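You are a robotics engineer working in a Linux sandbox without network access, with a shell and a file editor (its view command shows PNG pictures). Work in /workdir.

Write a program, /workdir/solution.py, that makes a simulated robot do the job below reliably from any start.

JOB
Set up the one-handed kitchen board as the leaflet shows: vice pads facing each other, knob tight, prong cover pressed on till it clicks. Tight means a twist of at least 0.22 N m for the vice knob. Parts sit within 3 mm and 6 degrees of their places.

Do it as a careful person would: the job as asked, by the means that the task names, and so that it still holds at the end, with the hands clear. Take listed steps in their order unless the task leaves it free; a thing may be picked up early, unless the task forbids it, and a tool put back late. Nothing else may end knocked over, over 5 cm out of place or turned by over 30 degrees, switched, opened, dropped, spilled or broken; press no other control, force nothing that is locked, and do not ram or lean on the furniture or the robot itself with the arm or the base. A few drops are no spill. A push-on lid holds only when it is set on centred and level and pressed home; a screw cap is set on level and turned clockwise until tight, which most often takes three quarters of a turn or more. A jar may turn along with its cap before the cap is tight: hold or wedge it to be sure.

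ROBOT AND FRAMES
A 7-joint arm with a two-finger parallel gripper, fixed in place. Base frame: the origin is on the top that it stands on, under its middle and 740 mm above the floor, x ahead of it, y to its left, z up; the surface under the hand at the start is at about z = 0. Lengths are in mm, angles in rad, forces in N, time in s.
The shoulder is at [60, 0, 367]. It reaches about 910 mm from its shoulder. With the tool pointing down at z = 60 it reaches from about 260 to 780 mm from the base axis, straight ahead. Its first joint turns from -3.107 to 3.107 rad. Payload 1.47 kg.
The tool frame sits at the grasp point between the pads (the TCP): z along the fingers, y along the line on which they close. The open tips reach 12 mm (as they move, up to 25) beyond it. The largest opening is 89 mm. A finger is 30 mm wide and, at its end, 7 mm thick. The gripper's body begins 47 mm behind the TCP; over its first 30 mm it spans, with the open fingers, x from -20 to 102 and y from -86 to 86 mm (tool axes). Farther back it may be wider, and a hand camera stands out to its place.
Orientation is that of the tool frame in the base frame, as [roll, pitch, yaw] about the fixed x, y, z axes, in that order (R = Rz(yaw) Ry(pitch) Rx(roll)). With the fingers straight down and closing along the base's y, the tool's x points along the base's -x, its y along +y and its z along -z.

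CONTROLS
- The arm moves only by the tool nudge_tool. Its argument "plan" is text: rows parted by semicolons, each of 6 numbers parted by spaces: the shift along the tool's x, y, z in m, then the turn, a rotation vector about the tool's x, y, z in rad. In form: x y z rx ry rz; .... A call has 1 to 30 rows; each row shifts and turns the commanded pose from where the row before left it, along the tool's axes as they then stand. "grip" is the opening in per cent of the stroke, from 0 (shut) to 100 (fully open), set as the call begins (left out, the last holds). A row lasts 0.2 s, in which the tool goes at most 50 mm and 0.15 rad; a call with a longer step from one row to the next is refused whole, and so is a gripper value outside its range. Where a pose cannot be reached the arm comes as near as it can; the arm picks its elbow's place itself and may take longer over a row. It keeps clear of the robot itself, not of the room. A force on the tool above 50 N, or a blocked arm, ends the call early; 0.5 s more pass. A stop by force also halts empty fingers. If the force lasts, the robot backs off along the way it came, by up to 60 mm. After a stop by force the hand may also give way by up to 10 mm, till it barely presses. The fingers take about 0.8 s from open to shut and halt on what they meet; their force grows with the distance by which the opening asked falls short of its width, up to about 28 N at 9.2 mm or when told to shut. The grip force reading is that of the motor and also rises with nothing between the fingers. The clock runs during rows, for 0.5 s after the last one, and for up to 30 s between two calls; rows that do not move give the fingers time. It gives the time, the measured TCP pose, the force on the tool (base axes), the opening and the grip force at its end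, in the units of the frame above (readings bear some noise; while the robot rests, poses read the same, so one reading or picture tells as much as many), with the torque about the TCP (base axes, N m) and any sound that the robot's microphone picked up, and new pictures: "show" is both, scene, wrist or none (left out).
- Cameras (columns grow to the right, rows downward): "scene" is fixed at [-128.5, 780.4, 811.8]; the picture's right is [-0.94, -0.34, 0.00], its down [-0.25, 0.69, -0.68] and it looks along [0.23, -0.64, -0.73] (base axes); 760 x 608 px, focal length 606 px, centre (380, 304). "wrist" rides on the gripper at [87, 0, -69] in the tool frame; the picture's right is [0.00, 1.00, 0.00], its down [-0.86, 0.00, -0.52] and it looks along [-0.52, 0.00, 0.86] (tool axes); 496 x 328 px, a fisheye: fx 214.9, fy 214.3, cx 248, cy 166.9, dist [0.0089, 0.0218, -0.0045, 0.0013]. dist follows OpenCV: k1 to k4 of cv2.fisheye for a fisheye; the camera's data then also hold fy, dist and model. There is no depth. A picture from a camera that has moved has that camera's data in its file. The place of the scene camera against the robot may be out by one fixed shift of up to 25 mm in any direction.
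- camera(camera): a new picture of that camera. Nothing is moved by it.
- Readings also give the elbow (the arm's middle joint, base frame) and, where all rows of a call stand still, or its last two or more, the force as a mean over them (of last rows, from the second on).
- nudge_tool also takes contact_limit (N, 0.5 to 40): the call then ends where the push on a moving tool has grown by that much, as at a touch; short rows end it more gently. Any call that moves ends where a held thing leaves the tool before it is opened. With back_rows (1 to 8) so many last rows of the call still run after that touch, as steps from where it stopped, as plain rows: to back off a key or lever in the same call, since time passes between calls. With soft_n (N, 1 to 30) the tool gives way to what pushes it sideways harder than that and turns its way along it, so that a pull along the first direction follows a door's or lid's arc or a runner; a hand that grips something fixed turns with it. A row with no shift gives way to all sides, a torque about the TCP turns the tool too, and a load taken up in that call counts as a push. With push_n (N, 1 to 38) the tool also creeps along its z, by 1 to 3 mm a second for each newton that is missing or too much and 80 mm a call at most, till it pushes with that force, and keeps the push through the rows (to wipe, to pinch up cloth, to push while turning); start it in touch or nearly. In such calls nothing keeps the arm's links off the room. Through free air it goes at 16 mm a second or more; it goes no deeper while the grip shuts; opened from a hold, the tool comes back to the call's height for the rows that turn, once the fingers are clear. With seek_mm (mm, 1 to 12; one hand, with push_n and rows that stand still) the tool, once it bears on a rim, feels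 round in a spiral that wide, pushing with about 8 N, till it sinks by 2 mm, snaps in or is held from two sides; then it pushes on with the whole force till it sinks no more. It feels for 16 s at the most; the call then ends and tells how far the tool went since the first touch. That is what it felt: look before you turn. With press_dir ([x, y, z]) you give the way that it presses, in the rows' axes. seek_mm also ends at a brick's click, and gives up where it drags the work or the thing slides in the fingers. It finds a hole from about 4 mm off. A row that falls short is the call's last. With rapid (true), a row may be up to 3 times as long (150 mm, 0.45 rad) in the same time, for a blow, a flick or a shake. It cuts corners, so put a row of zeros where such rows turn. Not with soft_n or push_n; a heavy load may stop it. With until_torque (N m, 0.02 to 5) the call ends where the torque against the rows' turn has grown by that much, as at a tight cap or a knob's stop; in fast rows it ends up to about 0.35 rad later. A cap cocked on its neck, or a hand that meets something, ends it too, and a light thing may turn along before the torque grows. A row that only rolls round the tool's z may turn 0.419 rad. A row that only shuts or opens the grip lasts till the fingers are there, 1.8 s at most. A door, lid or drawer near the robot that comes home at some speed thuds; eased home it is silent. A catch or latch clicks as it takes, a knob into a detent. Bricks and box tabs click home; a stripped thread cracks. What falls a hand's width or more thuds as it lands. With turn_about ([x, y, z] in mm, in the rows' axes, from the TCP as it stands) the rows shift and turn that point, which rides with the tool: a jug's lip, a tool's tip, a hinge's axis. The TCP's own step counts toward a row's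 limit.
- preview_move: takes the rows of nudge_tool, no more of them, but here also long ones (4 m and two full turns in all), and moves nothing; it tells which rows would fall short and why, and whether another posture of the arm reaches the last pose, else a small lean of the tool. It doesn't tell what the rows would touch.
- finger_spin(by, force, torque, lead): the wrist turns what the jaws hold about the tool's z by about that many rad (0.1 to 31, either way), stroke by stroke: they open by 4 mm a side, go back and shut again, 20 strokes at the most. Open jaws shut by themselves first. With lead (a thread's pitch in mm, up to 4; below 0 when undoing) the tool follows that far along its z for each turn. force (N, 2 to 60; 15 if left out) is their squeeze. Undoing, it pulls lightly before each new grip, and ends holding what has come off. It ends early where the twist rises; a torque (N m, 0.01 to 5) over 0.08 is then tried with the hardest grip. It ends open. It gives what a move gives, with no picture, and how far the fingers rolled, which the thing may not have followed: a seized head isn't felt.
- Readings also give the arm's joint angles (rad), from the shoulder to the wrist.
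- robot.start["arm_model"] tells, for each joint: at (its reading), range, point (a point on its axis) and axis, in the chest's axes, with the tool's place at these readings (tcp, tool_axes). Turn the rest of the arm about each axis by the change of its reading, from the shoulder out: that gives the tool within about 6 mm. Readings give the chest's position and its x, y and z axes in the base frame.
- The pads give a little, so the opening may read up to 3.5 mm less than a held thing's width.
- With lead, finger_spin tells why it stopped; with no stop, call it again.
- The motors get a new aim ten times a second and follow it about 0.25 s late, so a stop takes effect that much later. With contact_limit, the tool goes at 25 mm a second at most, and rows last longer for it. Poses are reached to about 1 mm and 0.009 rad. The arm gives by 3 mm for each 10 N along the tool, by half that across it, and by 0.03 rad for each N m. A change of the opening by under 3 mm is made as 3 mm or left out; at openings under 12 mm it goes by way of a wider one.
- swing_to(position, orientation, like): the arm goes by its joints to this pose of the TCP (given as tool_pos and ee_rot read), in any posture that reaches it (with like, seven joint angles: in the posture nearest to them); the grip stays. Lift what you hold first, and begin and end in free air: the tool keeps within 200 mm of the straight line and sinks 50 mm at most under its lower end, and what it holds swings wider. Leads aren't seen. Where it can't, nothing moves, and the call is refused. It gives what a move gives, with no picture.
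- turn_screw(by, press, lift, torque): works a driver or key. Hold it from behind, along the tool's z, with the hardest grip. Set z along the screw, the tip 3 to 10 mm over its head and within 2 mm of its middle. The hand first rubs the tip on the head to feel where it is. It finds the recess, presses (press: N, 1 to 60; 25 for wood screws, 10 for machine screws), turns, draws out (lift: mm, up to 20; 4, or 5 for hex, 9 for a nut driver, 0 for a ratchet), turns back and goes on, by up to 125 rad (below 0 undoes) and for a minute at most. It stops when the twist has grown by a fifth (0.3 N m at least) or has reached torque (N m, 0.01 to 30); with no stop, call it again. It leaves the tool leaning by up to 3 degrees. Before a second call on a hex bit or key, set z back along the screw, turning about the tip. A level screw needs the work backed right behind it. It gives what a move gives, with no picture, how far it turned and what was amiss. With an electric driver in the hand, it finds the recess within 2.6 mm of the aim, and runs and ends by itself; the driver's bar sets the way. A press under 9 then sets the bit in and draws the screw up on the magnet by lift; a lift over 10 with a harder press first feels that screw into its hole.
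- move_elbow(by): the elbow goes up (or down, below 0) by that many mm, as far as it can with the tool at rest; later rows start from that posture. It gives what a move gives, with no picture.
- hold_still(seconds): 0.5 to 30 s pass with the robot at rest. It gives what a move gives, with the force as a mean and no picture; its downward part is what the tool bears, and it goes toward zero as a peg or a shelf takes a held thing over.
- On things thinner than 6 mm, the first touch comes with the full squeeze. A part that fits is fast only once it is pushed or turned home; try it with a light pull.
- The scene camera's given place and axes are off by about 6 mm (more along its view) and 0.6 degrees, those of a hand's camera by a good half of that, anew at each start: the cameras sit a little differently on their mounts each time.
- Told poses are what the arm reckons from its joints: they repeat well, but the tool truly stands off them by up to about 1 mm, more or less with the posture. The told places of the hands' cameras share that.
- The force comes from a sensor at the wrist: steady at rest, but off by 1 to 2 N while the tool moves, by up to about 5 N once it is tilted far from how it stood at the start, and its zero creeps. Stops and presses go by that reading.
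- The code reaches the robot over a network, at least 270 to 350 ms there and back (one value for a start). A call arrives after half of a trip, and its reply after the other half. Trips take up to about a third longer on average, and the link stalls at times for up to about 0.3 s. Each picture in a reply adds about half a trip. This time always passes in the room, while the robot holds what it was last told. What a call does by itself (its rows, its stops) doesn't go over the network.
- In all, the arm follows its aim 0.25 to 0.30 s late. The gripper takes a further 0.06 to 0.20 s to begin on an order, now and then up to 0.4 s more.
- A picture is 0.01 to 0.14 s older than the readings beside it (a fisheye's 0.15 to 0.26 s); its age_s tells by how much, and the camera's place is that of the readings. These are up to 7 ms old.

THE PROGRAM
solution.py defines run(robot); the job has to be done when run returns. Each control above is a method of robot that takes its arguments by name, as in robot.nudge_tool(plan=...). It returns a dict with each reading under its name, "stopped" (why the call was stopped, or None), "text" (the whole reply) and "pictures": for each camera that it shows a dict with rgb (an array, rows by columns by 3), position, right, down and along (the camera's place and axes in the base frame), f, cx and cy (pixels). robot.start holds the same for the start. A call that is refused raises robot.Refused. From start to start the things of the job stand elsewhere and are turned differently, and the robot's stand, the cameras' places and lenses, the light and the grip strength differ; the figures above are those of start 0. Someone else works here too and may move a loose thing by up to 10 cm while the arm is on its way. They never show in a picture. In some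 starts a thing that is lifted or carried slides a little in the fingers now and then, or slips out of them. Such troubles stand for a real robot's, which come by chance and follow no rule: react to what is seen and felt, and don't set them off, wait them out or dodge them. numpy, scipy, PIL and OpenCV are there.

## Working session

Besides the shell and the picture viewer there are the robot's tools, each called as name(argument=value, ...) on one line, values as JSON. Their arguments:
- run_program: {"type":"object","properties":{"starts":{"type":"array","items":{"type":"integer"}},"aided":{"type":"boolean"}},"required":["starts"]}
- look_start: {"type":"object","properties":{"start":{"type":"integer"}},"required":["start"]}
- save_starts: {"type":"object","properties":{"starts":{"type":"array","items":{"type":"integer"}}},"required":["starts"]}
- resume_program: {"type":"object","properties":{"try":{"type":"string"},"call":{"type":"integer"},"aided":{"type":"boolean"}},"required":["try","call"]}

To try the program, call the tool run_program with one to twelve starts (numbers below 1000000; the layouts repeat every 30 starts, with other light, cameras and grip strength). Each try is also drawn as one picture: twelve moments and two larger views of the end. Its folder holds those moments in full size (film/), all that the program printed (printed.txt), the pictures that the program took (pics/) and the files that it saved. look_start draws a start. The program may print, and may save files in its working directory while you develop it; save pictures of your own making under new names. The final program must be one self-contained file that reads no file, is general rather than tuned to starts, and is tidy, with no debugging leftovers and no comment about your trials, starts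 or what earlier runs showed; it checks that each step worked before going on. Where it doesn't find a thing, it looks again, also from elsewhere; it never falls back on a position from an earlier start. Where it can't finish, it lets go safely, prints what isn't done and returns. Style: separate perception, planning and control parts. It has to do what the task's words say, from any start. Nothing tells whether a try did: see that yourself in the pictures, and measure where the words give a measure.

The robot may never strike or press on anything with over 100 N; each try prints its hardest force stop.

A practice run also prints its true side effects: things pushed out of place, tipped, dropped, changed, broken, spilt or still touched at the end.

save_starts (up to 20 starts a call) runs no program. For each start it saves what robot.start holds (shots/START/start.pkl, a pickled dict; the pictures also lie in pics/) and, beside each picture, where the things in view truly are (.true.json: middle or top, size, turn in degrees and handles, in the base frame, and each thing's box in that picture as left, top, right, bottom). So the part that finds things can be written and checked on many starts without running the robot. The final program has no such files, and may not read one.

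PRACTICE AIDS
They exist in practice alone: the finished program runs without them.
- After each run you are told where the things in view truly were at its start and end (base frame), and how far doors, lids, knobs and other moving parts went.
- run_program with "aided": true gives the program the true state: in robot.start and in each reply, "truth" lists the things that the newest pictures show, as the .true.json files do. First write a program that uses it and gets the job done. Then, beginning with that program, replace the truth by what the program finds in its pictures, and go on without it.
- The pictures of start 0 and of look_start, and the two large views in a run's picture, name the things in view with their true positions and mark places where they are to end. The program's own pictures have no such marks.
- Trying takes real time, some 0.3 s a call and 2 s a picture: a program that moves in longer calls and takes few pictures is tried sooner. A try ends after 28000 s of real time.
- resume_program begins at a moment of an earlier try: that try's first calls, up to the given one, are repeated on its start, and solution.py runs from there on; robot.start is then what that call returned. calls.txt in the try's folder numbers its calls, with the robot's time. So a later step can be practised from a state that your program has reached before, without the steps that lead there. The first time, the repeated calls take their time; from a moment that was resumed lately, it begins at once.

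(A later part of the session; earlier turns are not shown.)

```bash
cd /workdir && cat src/j_job.py src/g_grasps.py
```

```text
# =============================================================================
# Control: the job
# =============================================================================

class Job(Worker):
    """Surveys the table and works through the leaflet's steps."""

    ATTEMPTS = 9

    def __init__(self, robot):
        super().__init__(robot)
        self.done = {}

    # ---- finding things

    def survey(self):
        """Look all round, find the board, correct the camera on it, and find everything else."""
        arm, world = self.arm, self.world
        arm.line(shifted(arm.pose, max(0, 380 - arm.pose[2, 3]) * UP), 40)
        views = []
        for radius, height in ((480, 520), (380, 560), (560, 500)):
            views += self.views_from(survey_postures(radius, height, arm.pose[1, 3] > 0))
            if views and world.find_board(views):
                break
        else:
            raise Setback('the board was not found')
        world.balance_colours(views)
        world.find_leaflet(views)
        close = self.views_from(calibration_postures(world.board, self.cloud, self.obstacles))
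        board, quality = calibrate(world.board, close + nearest_views(views, world.board[:3, 3], 4), [])
        log('calibrated', len(close), quality, board[:3, 3], offset(world.calibration.mount, np.eye(4)))  #D
        world.set_board(board)
        world.detect(views + close)
        if world.missing():
            self.search(world.missing())

    def search(self, kinds):
        """Look over the table bit by bit, from where a part was last lost outwards, until the kinds are found."""
        world = self.world
        places = list(carry(world.board, np.array([(x, y, -10.0) for x in (-440, -220, 0, 220, 440) for y in (-170, 140)])))
        places = [place for place in places if clearance(STAND, place + 70 * UP) > 0]
        origin = self.arm.pose[:3, 3] if world.last_lost is None else world.last_lost
        places = [origin * (1, 1, 0)] + sorted(places, key=lambda place: np.linalg.norm(place - origin))
        world.last_lost = None
        self.arm.grip(FULL_OPENING)
        for place in places:
            if not set(kinds) & set(world.missing()):
                return
            log('search', place.round(), [k.name for k in world.missing()])  #D
            views = self.look_at(place, 2, 300)
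            if views:
                world.review(views)

    def locate(self, kind):
        """A loose part of a kind, freshly measured from close by, and the views of it."""
        world = self.world
        for _ in range(5):
            if not world.loose(kind):
                self.search([kind])
            if not world.loose(kind):
                break
            thing = max(world.loose(kind), key=self.planner.elbow_room)
            place = thing.middle
            self.arm.grip(FULL_OPENING)
            views = self.look_at(place, 3, without=[thing])
            if not views:
                raise Setback('the %s cannot be seen from close by' % kind.name)
            known = list(world.things)
            world.review(views, thing)
            for found in world.loose(kind):
                if found not in known and np.linalg.norm(found.middle - place) < 30:
                    return found, views
            if not world.loose(kind):
                world.last_lost = place
        raise Setback('the %s was not found' % kind.name)

    # ---- single actions

    def make_room(self):
        """Slide the board out, with the shut fingers in its pocket, where the robot's stand overhangs its holes."""
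        world, arm, origin = self.world, self.arm, self.world.board
        for _ in range(3):
            self.follow_board(self.look_at(world.board[:3, 3], 1, 260))
            shift = min(self.planner.shove(STEPS), 44 - np.linalg.norm(world.board[:3, 3] - origin[:3, 3]) * 0.9)
            if shift < 5:
                return
            arm.grip(0)
            tools = world.board @ frame((*POCKET, tip_depth(0) - 8), about(UP, [0, PI]) @ POINTING_DOWN)
            way = world.board[:3, 1] * (shift + POCKET_PLAY)
            q, cost = best_postures(tools, self.obstacles)
            self.fly_over(tools[cost.argmin()], q[cost.argmin()])
            self.descend(tools[cost.argmin()])
            start = arm.pose
            arm.line(shifted(start, way), 2.0, contact_limit=16)
            log('   shoved', arm.pose[:3, 3] - start[:3, 3], arm.force)  #D
            gone = np.linalg.norm(arm.pose[:3, 3] - start[:3, 3]) - POCKET_PLAY
            arm.line(shifted(arm.pose, -POCKET_PLAY * unit(way)))
            world.set_board(shoved(world.board, gone))
            self.rise()

    def plan(self, thing, step):
        for _ in range(8):
            plan, direct = self.planner.transfer(thing, step)
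            if plan is None:
                break
            self.arm.grip(plan.width + PLAY)
            barred = [pose @ plan.hold for pose in plan.poses if not self.arm.could_reach(pose @ plan.hold)]
            log('plan', direct, show(plan), *['BARRED %s %s' % (b[:3, 3].round(), self.arm.preview(b)) for b in barred])  #D
            if not barred:
                return plan, direct
            self.planner.vetoes += barred
        raise Setback('no way was found to take the %s' % thing.kind.name)

    def line_up(self, step, plan):
        """Bring the held part to just above its seat; gives the tool's pose at which it will be home."""
        world = self.world
        for _ in range(6):
            if plan is None:
                break
            goal = inverse(plan.stations[-1].board) @ plan.poses[-1]
            drop = step.entry - (goal[2, 3] - step.seat[2, 3])
            self.fly_over(plan.poses[-1] @ inverse(self.in_hand), plan.postures[-1])
            for close in (False, True):
                view = self.view()
                slid = self.see_load(view)
                self.follow_board([view])
                if slid or np.linalg.norm((world.board @ goal - plan.poses[-1])[:3, 3]) > 4:
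                    break
                tool = world.board @ goal @ inverse(self.in_hand)
                if close:
                    self.arm.settle(shifted(tool, (drop + 3) * UP), 0.2)
                    return tool, drop
                self.descend(shifted(tool, (drop + 5) * UP))
            plan = self.planner.fitting(step, self.grip)
        raise Setback('the part cannot be fitted as it is held')

    def insert(self, step, plan):
        """Set the held part into its seat and push it home; a knob is only set onto its stud."""
        arm = self.arm
        for attempt in range(4):
            tool, drop = self.line_up(step, plan)
            log('   lined up', offset(arm.pose, tool))  #D
            allowed = drop - 1.2 if step.kind is KNOB else min(0.4 * drop, 5)
            above, clicked = self.touch_down(tool, step.push, -step.push / Arm.STIFFNESS if drop < step.entry - 1 else 3)
            if above > allowed and attempt:
                unloaded = arm.force
                arm.run([Arm.STILL] * 4, push_n=min(step.push, 12), seek_mm=4, press_dir=(-arm.pose[2, :3]).tolist())
                above = arm.pose[2, 3] - tool[2, 3]
                log('   seek', above, arm.reply['text'][200:500].replace('\n', ' '))  #D
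                arm.ease(unloaded)
            if above < allowed:
                return clicked
            if self.unsure and abs(above - drop) < 6:
                # A picture leaves open how far along the line of sight the part has slid; the touch tells.
                sight = unit(self.in_hand[:3, 3] - CAMERA_IN_TOOL)
                self.in_hand = shifted(self.in_hand, sight * (above - drop) / max(-tool[2, :3] @ sight, 0.5))
                self.unsure = False
            arm.line(shifted(arm.pose, (drop + 6 - above) * UP), 3)
            self.feel_load()
            plan = self.planner.fitting(step, self.grip)
        raise Setback('the part does not go in')

    def screw_down(self, step):
        """Turn the held knob clockwise, stroke by stroke, until it is tight."""
        arm, world = self.arm, self.world
        obstacles = world.solids(slab=False)
        floor = (world.board @ step.seat @ inverse(self.in_hand))[2, 3]
        back, forward = roll_range(arm.joints, working_cloud(self.width)[0], obstacles)
        origin, roll, turned = arm.pose, 0.0, 0.0
        log('   rolls', back, forward, arm.joints)  #D
        while turned < 60 and forward - back > 0.5:
            unloaded, start = arm.moment[2], arm.joints[6]
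            free = arm.roll(forward - roll, 0.1, THREAD_PITCH, until_torque=TIGHT + 0.1)
            twist = arm.moment[2] - unloaded
            turned += arm.joints[6] - start
            log('   stroke', round(turned, 1), round(twist, 3), arm.force, arm.pose[:3, 3] - origin[:3, 3], round(arm.pose[2, 3] - floor, 1))  #D
            if not free or abs(twist) > TIGHT + 0.06:
                return turned
            arm.grip(self.width + PLAY)
            arm.roll(back - forward)
            depth = min(THREAD_PITCH * turned / (2 * PI), origin[2, 3] - floor)
            roll = back
            arm.settle(origin @ frame((0, 0, depth), about(UP, back)), 0.3)
            arm.grip(0)
        raise Setback('the knob does not get tight')

    def press_home(self, thing, step):
        """Press on a part's top with the shut fingers."""
        plan = choose_hold(presses(thing.kind), [self.planner.where_it_lies(thing)])
        if plan is None:
            raise Setback('the top of the %s is out of reach' % thing.kind.name)
        tool = plan.poses[0] @ plan.hold
        self.arm.grip(0)
        self.fly_over(tool, plan.postures[0])
        self.descend(tool)
        self.touch_down(tool, step.push + 8, 6 + thing.pose[2, 3] - (self.world.board @ step.seat)[2, 3])
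        self.rise()

    def inspect(self, thing, step, views):
        """Whether the views show a part in its seat; the known world takes over what they show."""
        self.follow_board(views)
        seen, miss = self.world.misfit(thing, step, views)
        log('inspect', thing.kind.name, 'q%.2f a%.2f' % (seen.quality, seen.agreement), miss)  #D
        there = seen.belief > 0.9 and np.linalg.norm(miss[:2]) < 2.4
        home = there and miss[2] < 1.5 and np.linalg.norm(miss[3:]) < 0.07
        thing.pose, thing.seat = seen.pose, inverse(self.world.board) @ seen.pose if home else None
        return there, home

    # ---- the steps

    def attempt(self, step):
        """One go at a step; gives the part if it ends in its seat."""
        thing, views = self.locate(step.kind)
        plan, direct = self.plan(thing, step)
        self.pick(thing, plan, views)
        if not direct:
            self.lay_down(plan)
            return None
        fast = self.insert(step, plan) or step.kind is not COVER
        if step.kind is KNOB:
            self.screw_down(step)
        self.let_go()
        for last in (False, True):
            there, home = self.inspect(thing, step, self.look_at(thing.middle, 1, without=[thing], views=[self.view()]))
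            if home and (fast or last):
                return thing
            if last or not there or step.kind in (KNOB, SLIDING_JAW, HOLDER):
                return None
            self.press_home(thing, step)

    def perform(self, index):
        step = STEPS[index]
        log('==== step', step.kind.name)  #D
        for _ in range(self.ATTEMPTS):
            try:
                thing = self.attempt(step)
            except Setback as setback:
                log('SETBACK', setback)  #D
                self.trouble = str(setback)
                self.free_hand()
                continue
            if thing is not None:
                self.done[index] = thing
                return

    def work(self):
        self.survey()
        self.make_room()
        for index, step in enumerate(STEPS):
            if index not in self.done and (step.needs is None or any(t.kind is step.needs for t in self.done.values())):
                self.perform(index)

    def finish(self):
        self.free_hand()
        self.arm.line(shifted(self.arm.pose, max(0, 220 - self.arm.pose[2, 3]) * UP))
        undone = [step.kind.name for index, step in enumerate(STEPS) if index not in self.done]
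        print('Not done: %s.' % ', '.join(undone) if undone else 'The board is set up.')


def run(robot):
    job = Job(robot)
    watch(job)  #D
    try:
        job.work()
    except (Setback, robot.Refused) as trouble:
        print('Stopped: %s.' % trouble)
    job.finish()
# =============================================================================
# Planning: grasps, and the way of a part to its place
# =============================================================================

PLAY = 9.0
DETOUR = 4.0
POCKET_PLAY = 6.5

# holds: tool poses in the part's frame, all with the same width between the pads.
Grip = namedtuple('Grip', 'width holds costs')
# One hold, with the part's pose and the arm's posture at each of its stations.
Plan = namedtuple('Plan', 'cost width hold poses postures stations')


def holds_around(kind, solid, axis):
    """All the ways in which the pads can close on a solid along one of its axes."""
    closing, width = np.eye(3)[axis], 2 * solid.half[axis]
    half = solid.half * (1 - closing) * ((0.1, 1, 1) if solid.round else 1)
    face = carry(solid.pose, np.stack(np.meshgrid(*(spread(h, 1.5) for h in half)), -1).reshape(-1, 3))
    centre = kind.centre + closing * (closing @ (solid.pose[:3, 3] - kind.centre))
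    holds, costs = [], []
    for sign, angle in itertools.product((1,) if kind.round else (1, -1), np.arange(24) * PI / 12):
        y, z = sign * closing, about(closing, angle) @ np.roll(closing, 1)
        axes = np.stack([np.cross(y, z), y, z], 1)
        local = (face - centre) @ axes
        for aside, depth in itertools.product((0, -7, 7, -18, 18, -32, 32), (8, 10.5, 13, 16.5, 21, 26, 32)):
            strip = local[np.abs(local[:, 0] - aside) < PAD_HALF_WIDTH - 3]
            if len(strip) < 8:
                continue
            front = strip[:, 2].min() + depth
            held = strip[strip[:, 2] < front]
            middle = held.mean(0)
            span = np.linalg.norm(held - middle, axis=1).mean()
            if span > 2:
                holds.append(frame(centre + axes @ (aside, 0, front - tip_depth(width)), axes))
                costs.append((5 + 0.12 * np.linalg.norm(middle)) / span + 4 / depth + 0.04 * abs(middle[0] - aside)
                             + 0.02 * max(front - strip[:, 2].max(), 0))
    holds, costs = np.array(holds), np.array(costs)
    hand = hand_solids(width + 4) + hand_solids(min(width + PLAY, FULL_OPENING))
    free = clearance(hand, carry(inverse(holds), kind.cloud), 3).min(-1) > 1
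    return Grip(width, holds[free], costs[free] + 0.004 * width)


@functools.cache
def grips(kind):
    return [holds_around(kind, kind.solids[index], axis) for index, axis in kind.grips]


def presses(kind):
    """Poses of the shut fingers just over a part's top."""
    leans = np.concatenate([[np.zeros(3)], 0.3 * about(UP, np.arange(4) * PI / 2)[:, 0]])
    turns = about(UP, np.zeros(1) if kind.round else spread(PI, PI / 4) + PI / 8)
    holds, costs = [], []
    for lean, turn, aside in itertools.product(leans, turns, (0,) if kind.round else (0, -18, 18)):
        axes = rot(lean) @ turn @ POINTING_DOWN
        tip = np.array([aside, 0, kind.reach(UP) + 3 + 18 * np.linalg.norm(lean)])
        holds.append(frame(tip - tip_depth(0) * axes[:, 2], axes))
        costs.append(0.03 * abs(aside) + 2 * np.linalg.norm(lean))
    return [Grip(0.0, np.array(holds), np.array(costs))]


@functools.cache
def working_cloud(width):
    """The hand opened round a width, and its finger tips closed on it; also the corners of both."""
    closed = hand_cloud(width)
    cloud = np.concatenate([hand_cloud(min(width + PLAY, FULL_OPENING)), closed[closed[:, 2] > 0]])
    return cloud, cloud[ConvexHull(cloud).vertices]


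def squared(pose, hold):
    """A part's pose in the hand once the pads have centred it and turned it square."""
    pinch = frame(carry(pose @ hold, np.array([(0, 0, 12.0)]))[0])
    return shifted(pinch, -pinch[1, 3] * EY) @ frame(axes=swing_onto(pose[:3, :3] @ hold[:3, 1], EY)) @ inverse(pinch) @ pose


def shoved(board, shift):
    """Where the board goes when its pocket is pushed along its y: it turns about a point beyond its far end."""
    pivot = frame(300 * EX)
    return board @ pivot @ frame(axes=about(UP, shift / (POCKET[0] - pivot[0, 3]))) @ inverse(pivot)


class Station:
    """Poses, each at a cost, in which a part may be taken up or let go."""

    def __init__(self, kind, poses, costs, obstacles, floor, vetoes, lean=1.1):
        self.kind, self.obstacles, self.floor, self.vetoes, self.lean = kind, obstacles, floor, vetoes, lean
        self.poses = (poses[:, None] @ kind.alike).reshape(-1, 4, 4)
        self.costs = np.repeat(np.broadcast_to(costs, len(poses)), len(kind.alike)).astype(float)

    def estimate(self, width, holds):
        """A lower bound on the cost of each hold (rows) at each pose (columns)."""
        tools = self.poses @ holds[:, None]
        lean = np.arccos(np.clip(-tools[..., 2, 2], -1, 1))
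        room = (tools[..., 2, :3] @ working_cloud(width)[1].T).min(-1) + tools[..., 2, 3] - self.floor
        cost = self.costs + 0.9 * lean ** 2 + np.maximum(3 - room, 0) ** 2 / 3
        return np.where((lean < self.lean) & (room > 1.4), cost, np.inf)

    def rate(self, width, holds):
        """The full cost of each hold at each pose, and the postures."""
        cost = self.estimate(width, holds)
        tools, postures = self.poses @ holds[:, None], np.zeros(cost.shape + (7,))
        for veto in self.vetoes:
            cost[(np.abs(offset(tools, veto)) < (4, 4, 2, 0.1, 0.1, 0.1)).all(-1)] = np.inf
        parts = np.broadcast_to(self.poses, tools.shape)
        hand = hand_solids(min(width + PLAY, FULL_OPENING))
        for lift in (0, 20, 45):
            left = np.isfinite(cost)
            raised = shifted(tools[left], lift * UP)
            points = carry(raised, working_cloud(width)[0])
            gap = np.minimum(clearance(self.obstacles, points, 9), clearance(STAND, points, 12) - 3).min(-1)
            own = clearance(hand, carry(inverse(raised) @ parts[left], self.kind.cloud), 2).min(-1)
            cost[left] += np.where((gap > 1.2) & (own > 0.8), (9 - gap) ** 2 / (50 if lift else 25), np.inf)
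            left = np.isfinite(cost)
            if lift == 0 and left.any():
                postures[left], strain = best_postures(tools[left], self.obstacles)
                cost[left] += strain
        left = np.isfinite(cost)
        if left.any():
            cost[left] += best_postures(shifted(tools[left], HOVER * UP), self.obstacles, postures[left], 0.3)[1] / 2
        return cost, postures


def rate_holds(grip, rows, stations):
    """The best of some holds of a grip for all the stations, or None."""
    total, picks, every = grip.costs[rows].copy(), [], np.arange(len(rows))
    for station in stations:
        cost, postures = np.full((len(rows), len(station.poses)), np.inf), np.zeros((len(rows), len(station.poses), 7))
        left = np.isfinite(total)
        if left.any():
            cost[left], postures[left] = station.rate(grip.width, grip.holds[rows[left]])
        best = cost.argmin(1)
        total += cost[every, best]
        picks.append((station.poses[best], postures[every, best]))
    k = total.argmin()
    if np.isfinite(total[k]):
        return Plan(total[k], grip.width, grip.holds[rows[k]], [p[k] for p, _ in picks], [q[k] for _, q in picks], stations)
    return None


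def lower_bounds(grip, stations):
    return grip.costs + sum(station.estimate(grip.width, grip.holds).min(1) for station in stations)


def choose_hold(choice, stations, limit=25.0):
    """The cheapest hold, among a choice of grips, that serves at all the stations; None if there is none."""
    best = None
    batch = max(2, 120 // max(len(station.poses) for station in stations))
    for grip in choice:
        bounds = lower_bounds(grip, stations)
        order = np.argsort(bounds)
        for first in range(0, len(order), batch):
            rows = order[first:first + batch]
            if bounds[rows[0]] + 0.4 >= limit:
                break
            plan = rate_holds(grip, rows, stations)
            if plan is not None and plan.cost < limit:
                best, limit = plan, plan.cost
    return best


class Planner:
    """Chooses holds and stations in the world as it is known."""

    def __init__(self, world):
        self.world, self.vetoes = world, []

    def elbow_room(self, thing):
        return clearance(self.world.solids([thing]) + STAND, thing.middle * (1, 1, 0) + 45 * UP, 100)

    def where_it_lies(self, thing):
        floor = self.world.support(thing.middle) if thing.lowest > 8 else 0.0
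        return Station(thing.kind, thing.pose[None], 0, self.world.solids([thing]), floor, self.vetoes)

    def seat(self, step, thing, board=None):
        """A step's seat. Guards slide home by themselves, so they may be let go a little above it."""
        lifts = np.array([0, 4, 8] if step.kind.colour == 'red' else [0])
        poses = shifted((self.world.board if board is None else board) @ step.seat, np.outer(lifts, UP))
        obstacles = self.world.solids([thing], slab=False) if board is None else self.world.backdrop()
        station = Station(step.kind, poses, (lifts > 0) * 0.5 + 0.08 * lifts, obstacles, BOARD_TOP, self.vetoes, step.lean)
        station.board = self.world.board
        return station

    def free_spots(self, thing, count=2):
        """Places on the table with much room round them and within easy reach."""
        x, y = np.meshgrid(spread(480, 25), spread(230, 25))
        places = carry(self.world.board, np.stack([x.ravel(), y.ravel(), np.full(x.size, -BOARD_TOP)], 1)) * (1, 1, 0)
        room = clearance(self.world.solids([thing]) + STAND, places + 18 * UP, 150)
        merit = room - 0.25 * np.abs(np.linalg.norm(places[:, :2] - SHOULDER[:2], axis=1) - 450)
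        merit[room < thing.kind.radius + 8] = -np.inf
        spots = []
        while len(spots) < count and np.isfinite(merit.max()):
            spots.append(places[merit.argmax()])
            merit[np.linalg.norm(places - spots[-1], axis=1) < 120] = -np.inf
        return np.array(spots).reshape(-1, 3)

    def stopovers(self, thing):
        """For each way that a part can lie, a station on the free table."""
        kind, spots, stations = thing.kind, self.free_spots(thing), []
        for up in kind.rests if len(spots) else ():
            headings = np.zeros(1) if kind.round and abs(up[2]) > 0.99 else spread(PI, PI / 4)
            poses = kind.resting(up, spots[:, None], headings).reshape(-1, 4, 4)
            wobble = 0.02 * (kind.centre @ up + kind.reach(-up))
            stations.append(Station(kind, poses, wobble, self.world.solids([thing]), 0.0, self.vetoes))
        return stations

    def transfer(self, thing, step):
        """The next move of a part: to its seat, or else to a stopover from which the seat is easier to reach."""
        choice, here, seat = grips(thing.kind), self.where_it_lies(thing), self.seat(step, thing)
        best = choose_hold(choice, [here, seat])
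        least = np.inf if best is None else best.cost
        if least < 2 * DETOUR:
            return best, True

        def leg(a, b):
            return min(lower_bounds(grip, [a, b]).min() for grip in choice) + DETOUR

        stops = self.stopovers(thing)
        onward = [choose_hold(choice, [stop, seat]) for stop in stops]
        to_go = [np.inf if plan is None else plan.cost for plan in onward]
        legs = np.array([[leg(a, b) for b in stops] for a in stops])
        for _ in range(2 if stops else 0):
            to_go = np.minimum(to_go, (legs + to_go).min(1))
        direct = True
        for stop, plan, rest in sorted(zip(stops, onward, to_go), key=lambda entry: leg(here, entry[0]) + entry[2]):
            if leg(here, stop) + rest >= least:
                break
            if plan is not None:
                next_pick = stop.rate(plan.width, plan.hold[None])[0].reshape(-1, len(thing.kind.alike)).min(1)
                stop.costs += np.repeat(np.minimum(next_pick - next_pick.min(), 2 * DETOUR), len(thing.kind.alike))
            first = choose_hold(choice, [here, stop])
            if first is not None and first.cost + DETOUR + rest < least:
                best, least, direct = first, first.cost + DETOUR + rest, False
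        return best, direct

    def fitting(self, step, grip):
        """How to bring a part to its seat as it is held."""
        return choose_hold([grip], [self.seat(step, None)])

    def putting_away(self, thing, grip):
        """Where and how to lay down a part as it is held."""
        plans = [choose_hold([grip], [stop]) for stop in self.stopovers(thing)]
        ranked = [(plan.cost + 0.7 * rank, rank) for rank, plan in enumerate(plans) if plan is not None]
        return plans[min(ranked)[1]] if ranked else None

    def shove(self, steps):
        """How far the pocket has to go away from the robot's stand for the hand to reach all the seats."""
        board, best = self.world.board, (np.inf, 0)
        cramped = [step for step in steps if clearance(STAND, (board @ step.seat)[:3, 3] + 55 * UP) < 60]
        for shift in (0, 12, 22, 28, 34, 40, 46) if cramped else ():
            moved = shoved(board, shift)
            plans = [choose_hold(grips(step.kind), [self.seat(step, None, moved)]) for step in cramped]
            rim = carry(moved, np.array([(x, BOARD_WIDTH / 2, -18) for x in (-170, -85, 0)]))
            squeeze = max(0.0, -clearance(self.world.backdrop(), rim).min())
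            cost = max(np.inf if plan is None else plan.cost for plan in plans)
            log('shove', shift, round(cost, 1), round(squeeze))  #D
            best = min(best, (cost + (shift > 0) + 0.1 * shift + 0.2 * squeeze, shift))
        return best[1]
```

```bash
cd /workdir && cat src/c_models.py src/e_world.py
```

```text
# =============================================================================
# Models of the board, its parts and their surroundings
# =============================================================================

def sphere_directions(n):
    z, angle = spread(1.0, 2.0 / n), np.arange(n) * PI * (3 - np.sqrt(5))
    return np.stack([np.sqrt(1 - z * z) * np.cos(angle), np.sqrt(1 - z * z) * np.sin(angle), z], 1)


class Shape:
    """Solids together with the patches of their surface that show from each direction."""

    DIRECTIONS = sphere_directions(300)

    def __init__(self, solids, step):
        self.solids = solids
        parts = [s.patches(step * (0.6 if s.colour == 'steel' else 1)) for s in solids]
        points, normals, areas = (np.concatenate(column) for column in zip(*parts))
        colours = np.concatenate([[s.colour] * len(p[0]) for s, p in zip(solids, parts)])
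        facing = np.maximum(self.DIRECTIONS @ normals.T, 0)
        rays = np.broadcast_to(self.DIRECTIONS[:, None], facing.shape + (3,))
        lifted, opaque = points + 0.05 * normals, [s for s in solids if s.colour != 'air']
        shown = areas * facing * (first_hit(opaque, lifted, rays)[1] < 0) * (clearance(opaque, lifted) > 0)
        keep = shown.any(0) & (colours != 'air')
        self.points, self.colours, self.shown = points[keep], colours[keep], shown[:, keep]
        self.centre = np.average(points, 0, areas * (colours != 'air'))
        self.radius = np.linalg.norm(points - self.centre, axis=1).max()
        self.cloud = np.concatenate([s.cloud(max(step, 10)) for s in solids])

    def reach(self, directions):
        return np.max([s.reach(directions) for s in self.solids], 0)


class Kind(Shape):
    """A kind of part. Its z points up once it is fitted, and z = 0 is the face it then rests on.

    rests: directions that point up when it lies still, the likeliest first.
    turns: how many turns about its z look alike.
    grips: the solid that the fingers may take, and the axis along which they close on it.
    """

    def __init__(self, name, solids, step, rests, turns, grips):
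        super().__init__(solids, step)
        self.name, self.colour, self.grips = name, solids[0].colour, grips
        self.rests = [unit(up) for up in rests]
        self.round = turns > 2
        self.alike = frame(axes=about(UP, np.arange(turns) * 2 * PI / turns))
        self.depth = self.reach(-UP)

    def resting(self, up, places, headings):
        """Poses in which it lies with its middle over the places (n, 3), which are on its support."""
        axes = about(UP, headings) @ swing_onto(up, UP)
        return frame(places + self.reach(-up) * UP - (axes @ self.centre) * (1, 1, 0), axes)

    def middle(self, pose):
        return pose[..., :3, :3] @ self.centre + pose[..., :3, 3]


def pins(spacing):
    return [cylinder(7, (-13, 0), 'steel', (side * spacing / 2, 0)) for side in (-1, 1)]


def guard(name, length, spacing, grips):
    body = box((-length / 2, length / 2), (-6, 6), (0, 20), 'red', 1.5)
    return Kind(name, [body] + pins(spacing), 5, [UP, EY, -UP, EX], 2, grips)


LONG_GUARD = guard('long bread guard', 120, 84, [(0, 1), (0, 2)])
SHORT_GUARD = guard('short bread guard', 80, 52, [(0, 1), (0, 0), (0, 2)])
HOLDER = Kind('prong holder', [cylinder(40, (0, 27), 'green', fillet=1), cylinder(26, (27, 45), 'air')],
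              5, [UP, EX, -UP], 24, [(0, 1)])
COVER = Kind('prong cover', [cylinder(47.6, (0, 36.7), 'yellow', fillet=0.7)], 6, [UP, EX, -UP], 24, [(0, 1)])
FIXED_JAW = Kind('fixed vice jaw', [box((-38, 38), (-8, 8), (0, 34), 'orange', 1.5),
                                    box((-35, 35), (8, 11), (3, 32), 'black')] + pins(52),
                 5, [EY, -EY, UP, -UP, EX, -EX], 1, [(0, 0), (0, 2)])
SLIDING_JAW = Kind('sliding vice jaw', [box((-50.3, 33.7), (-17, 17), (0, 12), 'orange', 0.5),
                                        box((33.7, 47.5), (-38, 38), (0, 34), 'orange', 1.5),
                                        box((47.5, 50.5), (-35, 35), (3, 32), 'black'),
                                        box((-39, 19), (-4.5, 4.5), (-0.02, 12.02), 'hole')],
                   6, [UP, -EX, (0.26, 0, -1), (0.25, 1, 0), (0.25, -1, 0)], 1, [(0, 1), (1, 1), (0, 2)])
KNOB = Kind('vice knob', [cylinder(35.3, (13, 26.9), 'black'), cylinder(23.6, (0, 13), 'black'),
                          cylinder(35.3, (26.9, 27), 'sheen')], 4, [UP, -UP, (1, 0, -0.5)], 24, [(0, 1)])
PEG = Kind('jar peg', [cylinder(22, (0, 35.5), 'blue'), cylinder(14.6, (35.5, 40), 'blue'), cylinder(9, (-14, 0), 'steel')],
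           4, [UP, EX, -UP], 24, [(0, 1)])
LARGE_BLOCK, SMALL_BLOCK = (Kind('parts block', [box((-75, 75), (-half, half), (0, 20), 'wood')], 14, [UP], 2, [])
                            for half in (70, 25))
KIT = {LARGE_BLOCK: 1, SMALL_BLOCK: 1, LONG_GUARD: 1, SHORT_GUARD: 1, HOLDER: 1, COVER: 1, FIXED_JAW: 1,
       SLIDING_JAW: 1, PEG: 3, KNOB: 1}

# The board's frame lies in the middle of its top; x runs from the guards to the vice, y towards the vice side.
BOARD_TOP, BOARD_LENGTH, BOARD_WIDTH = 28.0, 340.0, 220.0
PEG_HOLES = [(47, -86.8), (47, -7.2), (116, -47)]
PIN_HOLES = [(-127, -94), (-43, -94), (-155, -71), (-155, -19), (150, 86), (150, 34)]
POCKET, STUD, STUD_HEIGHT = (-95, 55), (20, 60), 23.0
BOARD_SLAB = box((-170, 170), (-110, 110), (-16.5, 0), 'white')
BOARD_MARKS = ([BOARD_SLAB] + [cylinder(7.8, (0, 0.02), 'hole', at) for at in PIN_HOLES]
               + [cylinder(9.8, (0, 0.02), 'hole', at) for at in PEG_HOLES] + [cylinder(41, (0, 0.02), 'hole', POCKET)])
BOARD_BODY = [box((-170, 170), (-110, 110), (-BOARD_TOP, 0)), cylinder(8, (0, STUD_HEIGHT), at=STUD),
              cylinder(8, (0, 11), at=(46.5, 60))]


def bordered(half_x, half_y, width, step):
    """A white sheet with a dark band round it."""
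    x, y, z = half_x + width, half_y + width, (-0.1, 0)
    bands = [((-x, x), (half_y, y)), ((-x, x), (-y, -half_y)), ((half_x, x), (-half_y, half_y)),
             ((-x, -half_x), (-half_y, half_y))]
    return Shape([box((-half_x, half_x), (-half_y, half_y), z, 'white')] + [box(*b, z, 'dim') for b in bands], step)


BOARD_OUTLINE = bordered(170, 110, 36, 20)

# The leaflet's frame lies in the middle of its lower edge, with y pointing away from the reader.
LEAFLET_SLOPE = frame(axes=about(EX, PI / 2 - 0.47))
LEAFLET_SHEET = placed([box((-210, 210), (0, 297), (-2, 0), 'white')], LEAFLET_SLOPE)
LEAFLET_BODY = placed([box((-210, 210), (0, 297), (-60, 0))], LEAFLET_SLOPE) + [box((-210, 210), (90, 200), (0, 175))]
LEAFLET_OUTLINE = Shape(placed([box((-210, 210), (0, 30), (-0.1, 0), 'white')]
                               + [box(side * np.array(x), (30, 150), (-0.1, 0), colour) for side in (-1, 1)
                                  for x, colour in (((180, 210), 'white'), ((210, 240), 'dim'))], LEAFLET_SLOPE)
                        + [box((-210, 210), (-25, 0), (0, 0.1), 'dim')], 12)

TABLE = box((-2000, 2000), (-2000, 2000), (-200, 0))
# In the board's frame: the part of the table on which the kit lies, and the wall behind it.
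WORK_AREA = box((-590, 590), (-340, 360), (-100, 100))
WALL = box((-3000, 3000), (375, 600), (-100, 2000))


# The leaflet's steps. seat: the part's pose on the board; entry: how far above it the part first meets anything;
# push: the force that takes it home; lean: how far the hand may lean meanwhile; needs: what has to be there first.
Step = namedtuple('Step', 'kind seat entry push lean needs', defaults=(12, 1.1, None))
STEPS = [Step(SHORT_GUARD, frame((-155, -45, 0), about(UP, PI / 2)), 13),
         Step(LONG_GUARD, frame((-85, -94, 0)), 13),
         Step(HOLDER, frame((*POCKET, -12)), 12),
         Step(COVER, frame((*POCKET, 1)), 33, push=23, lean=0.3, needs=HOLDER),
         Step(FIXED_JAW, frame((150, 60, 0), about(UP, PI / 2)), 13),
         Step(SLIDING_JAW, frame((43.5, 60, 0)), STUD_HEIGHT),
         Step(KNOB, frame((*STUD, 12)), STUD_HEIGHT - 12, push=5, lean=0.1, needs=SLIDING_JAW)]
STEPS += [Step(PEG, frame((*hole, 0)), 14) for hole in PEG_HOLES]
THREAD_PITCH, TIGHT = 1.25, 0.22


# =============================================================================
# Perception: what lies where
# =============================================================================

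# How far a pose may be off along and about x, y and z: on the table, in the hand's axes, and on the board.
FLAT = np.array([20, 20, 0.3, 0.002, 0.002, 0.3])
LOOSE = np.array([20, 20, 4, 0.1, 0.1, 0.3])
HELD = np.array([0.1, 0.3, 0.1, 0.003, 0.002, 0.003])
SLID = np.array([0.3, 0.3, 2, 0.003, 0.018, 0.003])
SEATED = np.array([2, 2, 3, 0.03, 0.03, 0.03])


class Thing:
    """A part or a block. Once it is fitted, seat is its pose on the board."""

    def __init__(self, kind, pose, quality=0.0, agreement=0.0, pixels=0.0):
        self.kind, self.pose, self.seat = kind, pose, None
        self.quality, self.agreement, self.pixels = quality, agreement, pixels

    @property
    def solids(self):
        return placed(self.kind.solids, self.pose)

    @property
    def middle(self):
        return self.kind.middle(self.pose)

    @property
    def belief(self):
        return self.quality + self.agreement if self.pixels > 40 else 0.0

    @property
    def lowest(self):
        return self.pose[2, 3] - self.kind.reach(-self.pose[2, :3])


def nearest_views(views, point, count, occluders=()):
    """The views that show a point best."""
    around = point + np.array([(0, 0, 0), (15, 0, 0), (-15, 0, 0), (0, 15, 0), (0, -15, 0)])
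    merit = np.array([view.sees(around, occluders).mean() * view.scale(point) for view in views])
    return [views[k] for k in np.argsort(-merit)[:count] if merit[k] > 0]


def gather(places, radius):
    """Means of the groups of places that lie close together, the largest group first."""
    places, groups = np.array(places).reshape(-1, 3), []
    while len(places):
        near = np.linalg.norm(places[:, None] - places, axis=-1) < radius
        group = near[near.sum(1).argmax()]
        groups.append(places[group].mean(0))
        places = places[~group]
    return groups


class World:
    """The board, the leaflet and the loose things as they were last seen."""

    def __init__(self):
        self.calibration = Calibration()
        self.board = self.leaflet = self.last_lost = None
        self.things = []

    def of_kind(self, kind):
        return [thing for thing in self.things if thing.kind is kind]

    def loose(self, kind):
        return [thing for thing in self.of_kind(kind) if thing.seat is None]

    def missing(self):
        return [kind for kind, count in KIT.items() if len(self.of_kind(kind)) < count]

    def backdrop(self):
        leaflet = [] if self.leaflet is None else placed(LEAFLET_BODY, self.leaflet)
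        return leaflet + [WALL.moved(self.board)]

    def solids(self, without=(), slab=True):
        """Everything that stands in the hand's way."""
        things = [s for thing in self.things if thing not in without for s in thing.solids]
        return things + placed(BOARD_BODY[not slab:], self.board) + self.backdrop()

    def occluders(self, without=()):
        things = [s for thing in self.things if thing not in without for s in thing.solids if s.colour != 'air']
        return things + self.backdrop()

    def support(self, places):
        """The height of the table, board or block under places."""
        height = np.zeros(places.shape[:-1])
        blocks = [thing.solids[0] for thing in self.things if not thing.kind.grips]
        for solid in blocks + [BOARD_BODY[0].moved(self.board)]:
            over = solid.distance(places * (1, 1, 0) + solid.pose[2, 3] * UP) < 0
            height = np.where(over, solid.reach(UP), height)
        return height

    def in_work_area(self, places):
        return WORK_AREA.moved(self.board).distance(places) < 0

    def set_board(self, pose):
        self.board = pose
        for thing in self.things:
            if thing.seat is not None:
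                thing.pose = pose @ thing.seat

    # ---- board and leaflet

    def find_board(self, views):
        """Search the views for a white rectangle of the board's size with the board's holes."""
        rng = np.random.default_rng(2)
        centre = np.array([250, 0, BOARD_TOP])
        matcher = Matcher(BOARD_OUTLINE, views, centre, [], span=2000)
        n = 2500
        radius, bearing = rng.uniform(130, 650, n), rng.uniform(-2.2, 1.7, n)
        poses = frame(np.stack([60 + radius * np.cos(bearing), radius * np.sin(bearing), np.full(n, BOARD_TOP)], 1),
                      about(UP, rng.uniform(0, PI, n)))
        scores, best = matcher.scores(poses), (0.0, None)
        for _ in range(4):
            top = poses[scores.argmax()]
            group = np.linalg.norm(poses[:, :3, 3] - top[:3, 3], axis=1) < 110
            pose = matcher.search(poses[None, group], np.array([25, 25, 0, 0, 0, 0.2]), rounds=7)[0][0]
            scores[group] = -np.inf
            near = nearest_views(views, pose[:3, 3], 5)
            for turned in pose @ frame(axes=about(UP, [0, PI])) if near else ():
                fitted, quality = fit_edges(BOARD_MARKS, turned, FLAT, near, reaches=(8, 5, 3, 2))
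                best = max(best, (quality, fitted), key=lambda entry: entry[0])
            if best[0] > 0.7:
                break
        if best[0] > 0.5:
            self.set_board(best[1])
        return best[0] > 0.5

    def balance_colours(self, views):
        """Set the camera's colour gains so that the board is white."""
        spots = carry(self.board, np.array([(x, y, 0.0) for x in (-120, -50, 0, 90) for y in (-30, 10, 95)]))
        colours = np.concatenate([sample(v.rgb, v.project(spots[v.sees(spots)])) for v in views])
        white = np.median(colours / colours.mean(1, keepdims=True), 0)
        self.calibration.gains = (self.calibration.gains / white).astype(np.float32)
        for view in views:
            view.develop()

    def track_board(self, views, held=()):
        """Fit the board anew to close views; False where it is not found near its last place."""
        occluders = [s for s in self.occluders() + list(held) if s.colour != 'air']
        for reaches in ((4, 2, 1.5), (14, 10, 6, 3, 2, 1.5)):
            pose, quality = fit_edges(BOARD_MARKS, self.board, (5, 5, 0.3, 0.001, 0.001, 0.02), views, occluders, reaches)
            edges = [Edges(placed(BOARD_MARKS, pose), view, occluders, 2) for view in views]
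            holes = np.concatenate([e.close[e.colours == 'hole'] for e in edges])
            log('board', round(quality, 2), len(holes), round(holes.sum() / max(len(holes), 1), 2), offset(pose, self.board))  #D
            if quality > 0.55 and holes.sum() >= 0.45 * len(holes):
                self.set_board(pose)
                return True
        return False

    def find_leaflet(self, views):
        """Search behind the board for the leaflet's lower edge and sides."""
        rng = np.random.default_rng(3)
        guess = self.board @ frame((0, 150, -BOARD_TOP)) if self.leaflet is None else self.leaflet
        views = nearest_views(views, guess[:3, 3], 6)
        matcher = Matcher(LEAFLET_OUTLINE, views, guess[:3, 3], [BOARD_SLAB.moved(self.board)], span=450)
        steps = rng.uniform(-1, 1, (400, 3)) * (130, 60, 0.2)
        poses = guess @ frame(steps * (1, 1, 0), about(UP, steps[:, 2]))
        pose = matcher.search(poses[None], np.array([15, 15, 0, 0, 0, 0.04]), rounds=6)[0][0]
        found = matcher.agreement(pose)[0] > 0.3
        if found or self.leaflet is None:
            self.leaflet = pose if found else guess
        return found

    # ---- loose things

    def colour_spots(self, colour, views):
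        """Places in the work area at which the views show blobs of a colour that no known thing explains."""
        known = [s.grown(4) for s in self.occluders() if s.colour in (colour, None)]
        largest = max(kind.radius for kind in KIT if kind.colour == colour)
        places = []
        for view in views:
            _, _, stats, centroids = cv2.connectedComponentsWithStats((view.tint(colour) > 0).astype(np.uint8))
            pixels, areas = centroids[1:], stats[1:, cv2.CC_STAT_AREA]
            spots = view.onto_level(pixels, 20.0)
            spots = view.onto_level(pixels, 20.0 + self.support(spots))
            areas = areas / view.scale(spots) ** 2
            places += list(spots[(areas > largest ** 2 / 25) & (areas < 4 * largest ** 2) & self.in_work_area(spots)
                                 & view.sees(spots, known, 0.5)])
        return gather(places, 0.6 * largest)

    def dark_spots(self, views, count=3):
        """The places that look most like a dark round thing."""
        x, y = np.meshgrid(spread(WORK_AREA.half[0], 4), spread(WORK_AREA.half[1], 4))
        places = carry(self.board @ WORK_AREA.pose, np.stack([x.ravel(), y.ravel(), 0 * x.ravel()], 1))
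        places[:, 2] = self.support(places) + 22
        known = self.occluders()
        places = places[clearance(known + STAND + placed(BOARD_MARKS[-1:], shifted(self.board, 22 * UP)), places, 20) > 12]
        ring = about(UP, np.arange(12) * PI / 6)[:, :, 0]
        total, weight = np.zeros(len(places)), np.full(len(places), 0.1)
        for view in views:
            seen = np.nonzero(view.inside(view.project(places), 8) & (view.scale(places) > 0.27))[0]
            seen = seen[view.sees(places[seen], known, 6)]
            grey = np.log(view.value + 0.03)
            shades = [sample(grey, view.project(places[seen, None] + r * ring)) for r in (12, 15, 18, 26)]
            contrast = np.sort(np.minimum(shades[3] - np.minimum.reduce(shades[:3]), 0.4), 1)[:, 1:6].mean(1)
            dark = sample(view.value, view.project(places[seen])) < 0.5 * np.percentile(view.value, 97)
            total[seen] += np.where(dark, contrast, -0.2) * view.scale(places[seen]) ** 2
            weight[seen] += view.scale(places[seen]) ** 2
        merit, spots = total / weight, []
        while len(spots) < count and merit.max() > 0.02:
            spots.append(places[merit.argmax()])
            merit[np.linalg.norm(places - spots[-1], axis=1) < 35] = 0
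        return spots

    def judge(self, kind, pose, tight, loose, views, without=()):
        """A thing fitted to the views from a pose, with the measures of how well it explains them."""
        occluders = self.occluders(without) + [BOARD_SLAB.moved(self.board)]
        pose, quality = fit_part(kind, pose, tight, loose, views, occluders)
        return Thing(kind, pose, quality, *Matcher(kind, views, kind.middle(pose), occluders).agreement(pose))

    def identify(self, kinds, place, views, hint=None):
        """The thing, of one of the kinds and lying in any way, that best explains the views at a place."""
        occluders = self.occluders() + [BOARD_SLAB.moved(self.board)]
        views = nearest_views(views, place, 4, occluders)
        if not views:
            return Thing(kinds[0], frame(place))
        cross = np.array([(0, 0, 0), (1, 0, 0), (-1, 0, 0), (0, 1, 0), (0, -1, 0)])
        guesses = []
        for kind in kinds:
            size = 0.3 * max(kind.radius, 30)
            for height in np.unique(self.support(place + 12 * cross).round()) if kind.grips else [0.0]:
                matcher = Matcher(kind, views, np.r_[place[:2], height + 18], occluders)
                for rank, up in enumerate(kind.rests):
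                    turning = not (kind.round and abs(up[2]) > 0.99)
                    headings = (np.arange(24) * PI / 12).reshape(4, 6, 1) if turning else np.zeros((1, 1, 1))
                    poses = kind.resting(up, np.r_[place[:2], height] + size * cross, headings)
                    scatter = np.array([0.7 * size, 0.7 * size, 0, 0, 0, 0.15 * turning])
                    found = matcher.search(poses.reshape(len(headings), -1, 4, 4), scatter, rounds=4, keep=2)
                    guesses += [(score * 0.98 ** rank, rank, matcher, pose, scatter) for pose, score in zip(*found)]
        things = [] if hint is None else [self.judge(hint.kind, hint.pose, FLAT, LOOSE, views)]
        for thing in things:
            thing.quality -= 0.1
        for _, rank, matcher, pose, scatter in sorted(guesses, key=lambda guess: -guess[0])[:6]:
            kind, body = matcher.shape, matcher.shape.solids[0].pose
            pose = matcher.search(pose[None, None], scatter * 0.35, keep=2)[0][0]
            pose, quality = fit_part(kind, pose, FLAT, None if kind.round else LOOSE, views, occluders)
            twin = nudged(pose @ body, np.r_[0, 0, 0, PI * UP]) @ inverse(body)
            pose = max([pose, twin], key=lambda candidate: matcher.agreement(candidate)[0])
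            things.append(Thing(kind, pose, quality - 0.03 * rank, *matcher.agreement(pose)))
        for thing in things:
            gap = clearance(occluders + [TABLE], carry(thing.pose, thing.kind.cloud), 12).min()
            thing.quality -= 0.04 * np.clip(abs(gap) - 2.5, 0, 8)
        log('  ', *['%s up%s q%.2f a%.2f p%d |' % (t.kind.name[:7], t.pose[2, :3].round(1), t.quality, t.agreement, t.pixels) for t in things], level=1)  #D
        most = max(1.0, *(thing.agreement * thing.pixels for thing in things))
        return max(things, key=lambda thing: thing.quality + thing.agreement * thing.pixels / most)

    def admit(self, thing):
        """Take in a newly seen thing. Where the kit has no more of its kind, one of them has been moved here."""
        others = [s for other in self.things for s in other.solids if s.colour != 'air']
        if thing.belief < 0.85 or (clearance(others, carry(thing.pose, thing.kind.points), 2) < 0).mean() > 0.15:
            return
        if thing.kind not in self.missing():
            if thing.belief < 1.45 or thing.pixels < 500 or not self.loose(thing.kind):
                return
            self.things.remove(min(self.loose(thing.kind), key=lambda t: np.linalg.norm(t.middle - thing.middle)))
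        self.things.append(thing)
        log('admit', thing.kind.name, thing.middle.round(1), thing.pose[2, :3].round(2), 'q%.2f a%.2f p%d' % (thing.quality, thing.agreement, thing.pixels))  #D

    def detect(self, views):
        """Add the things that the views show and that no known thing explains."""
        for colour in dict.fromkeys(kind.colour for kind in KIT):
            kinds = [kind for kind in self.missing() if kind.colour == colour]
            if colour == 'black':
                spots = self.dark_spots(views) if kinds else []
            else:
                spots = self.colour_spots(colour, views)[:6 if kinds else 1]
            kinds = kinds or [kind for kind in KIT if kind.colour == colour and self.loose(kind)]
            found = [self.identify(kinds, spot, views) for spot in spots if kinds]
            for thing in sorted(found, key=lambda thing: -thing.belief):
                self.admit(thing)

    def review(self, views, doubted=None):
        """Refit the loose things that close views show, forget those that are gone, and add new ones.

        A doubted thing is identified from scratch.
        """
        for thing in [thing for thing in self.things if thing.seat is None and thing is not doubted]:
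            points, occluders = carry(thing.pose, thing.kind.points[::5]), self.occluders([thing])
            seen = [v for v in views if v.scale(thing.middle) > 0.6 and v.sees(points, occluders).mean() > 0.7]
            if seen:
                fresh = self.judge(thing.kind, thing.pose, FLAT, None, seen, [thing])
                if fresh.belief < 0.6:
                    log('forget', thing.kind.name, thing.middle.round(), 'q%.2f a%.2f p%d' % (fresh.quality, fresh.agreement, fresh.pixels))  #D
                    self.things.remove(thing)
                elif fresh.belief > 1.3 and len(seen) > 1:
                    thing.pose = fresh.pose
        if doubted is not None:
            self.things.remove(doubted)
            self.admit(self.identify([doubted.kind], doubted.middle, views, doubted))
        self.detect(views)

    def fit_held(self, kind, in_hand, view, down):
        """A held part's pose in the hand, and how well the view agrees with it.

        The pose stays as it was unless the view clearly shows a slide. A slide runs between the pads, mostly
        downwards; down is the direction that this had in the hand when the part was last seen.
        """
        start, closing, occluders = view.tool @ in_hand, view.tool[:3, 1], self.occluders()
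        if kind is PEG:
            # The grip squashes its rubber sides, so only its ends tell where it is.
            occluders += [box((-60, 60), side * (view.opening / 2 - np.array([2, -2])), (-30, 90)).moved(view.tool)
                          for side in (-1, 1)]
        downs = np.array([view.tool[:3, :3] @ down, -UP])
        downs = unit(downs - np.outer(downs @ closing, closing))
        along = unit(downs.sum(0))
        axes = np.stack([np.cross(closing, along), closing, along], 1)
        sigma = SLID + (0.3 * np.linalg.norm(downs[0] - downs[1]), 0, 0, 0, 0, 0)
        pose, least = start, fit_part(kind, start, HELD, None, [view], occluders, axes)[1] + 0.15
        log('      still q%.2f' % (least - 0.15), level=1)  #D
        for slide in (0, 5, 10) if least < 1 else ():
            other, quality = fit_part(kind, shifted(start, slide * along), sigma, None, [view], occluders, axes)
            log('      slid q%.2f' % quality, offset(other, start) @ np.kron(np.eye(2), axes), level=1)  #D
            if quality > least:
                pose, least = other, quality + 0.05
        if np.linalg.norm(carry(pose, kind.cloud) - carry(start, kind.cloud), axis=1).max() < 1.7:
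            pose = start
        return inverse(view.tool) @ pose, Matcher(kind, [view], kind.middle(pose), [], 80).agreement(pose)[0]

    def misfit(self, thing, step, views):
        """The part as the views show it near a step's seat, and its shift and turn from there in the seat's axes."""
        seat = self.board @ step.seat
        start = min(seat @ thing.kind.alike, key=lambda pose: np.linalg.norm(offset(pose, thing.pose)[3:]))
        seen = self.judge(thing.kind, start, SEATED, LOOSE * (1, 1, 3, 1, 1, 1), views, [thing])
        miss = offset(seen.pose, start) @ np.kron(np.eye(2), seat[:3, :3])
        miss[:3] = (seen.middle - thing.kind.middle(start)) @ seat[:3, :3]
        return seen, miss * (1, 1, 1, 1, 1, not thing.kind.round)
```

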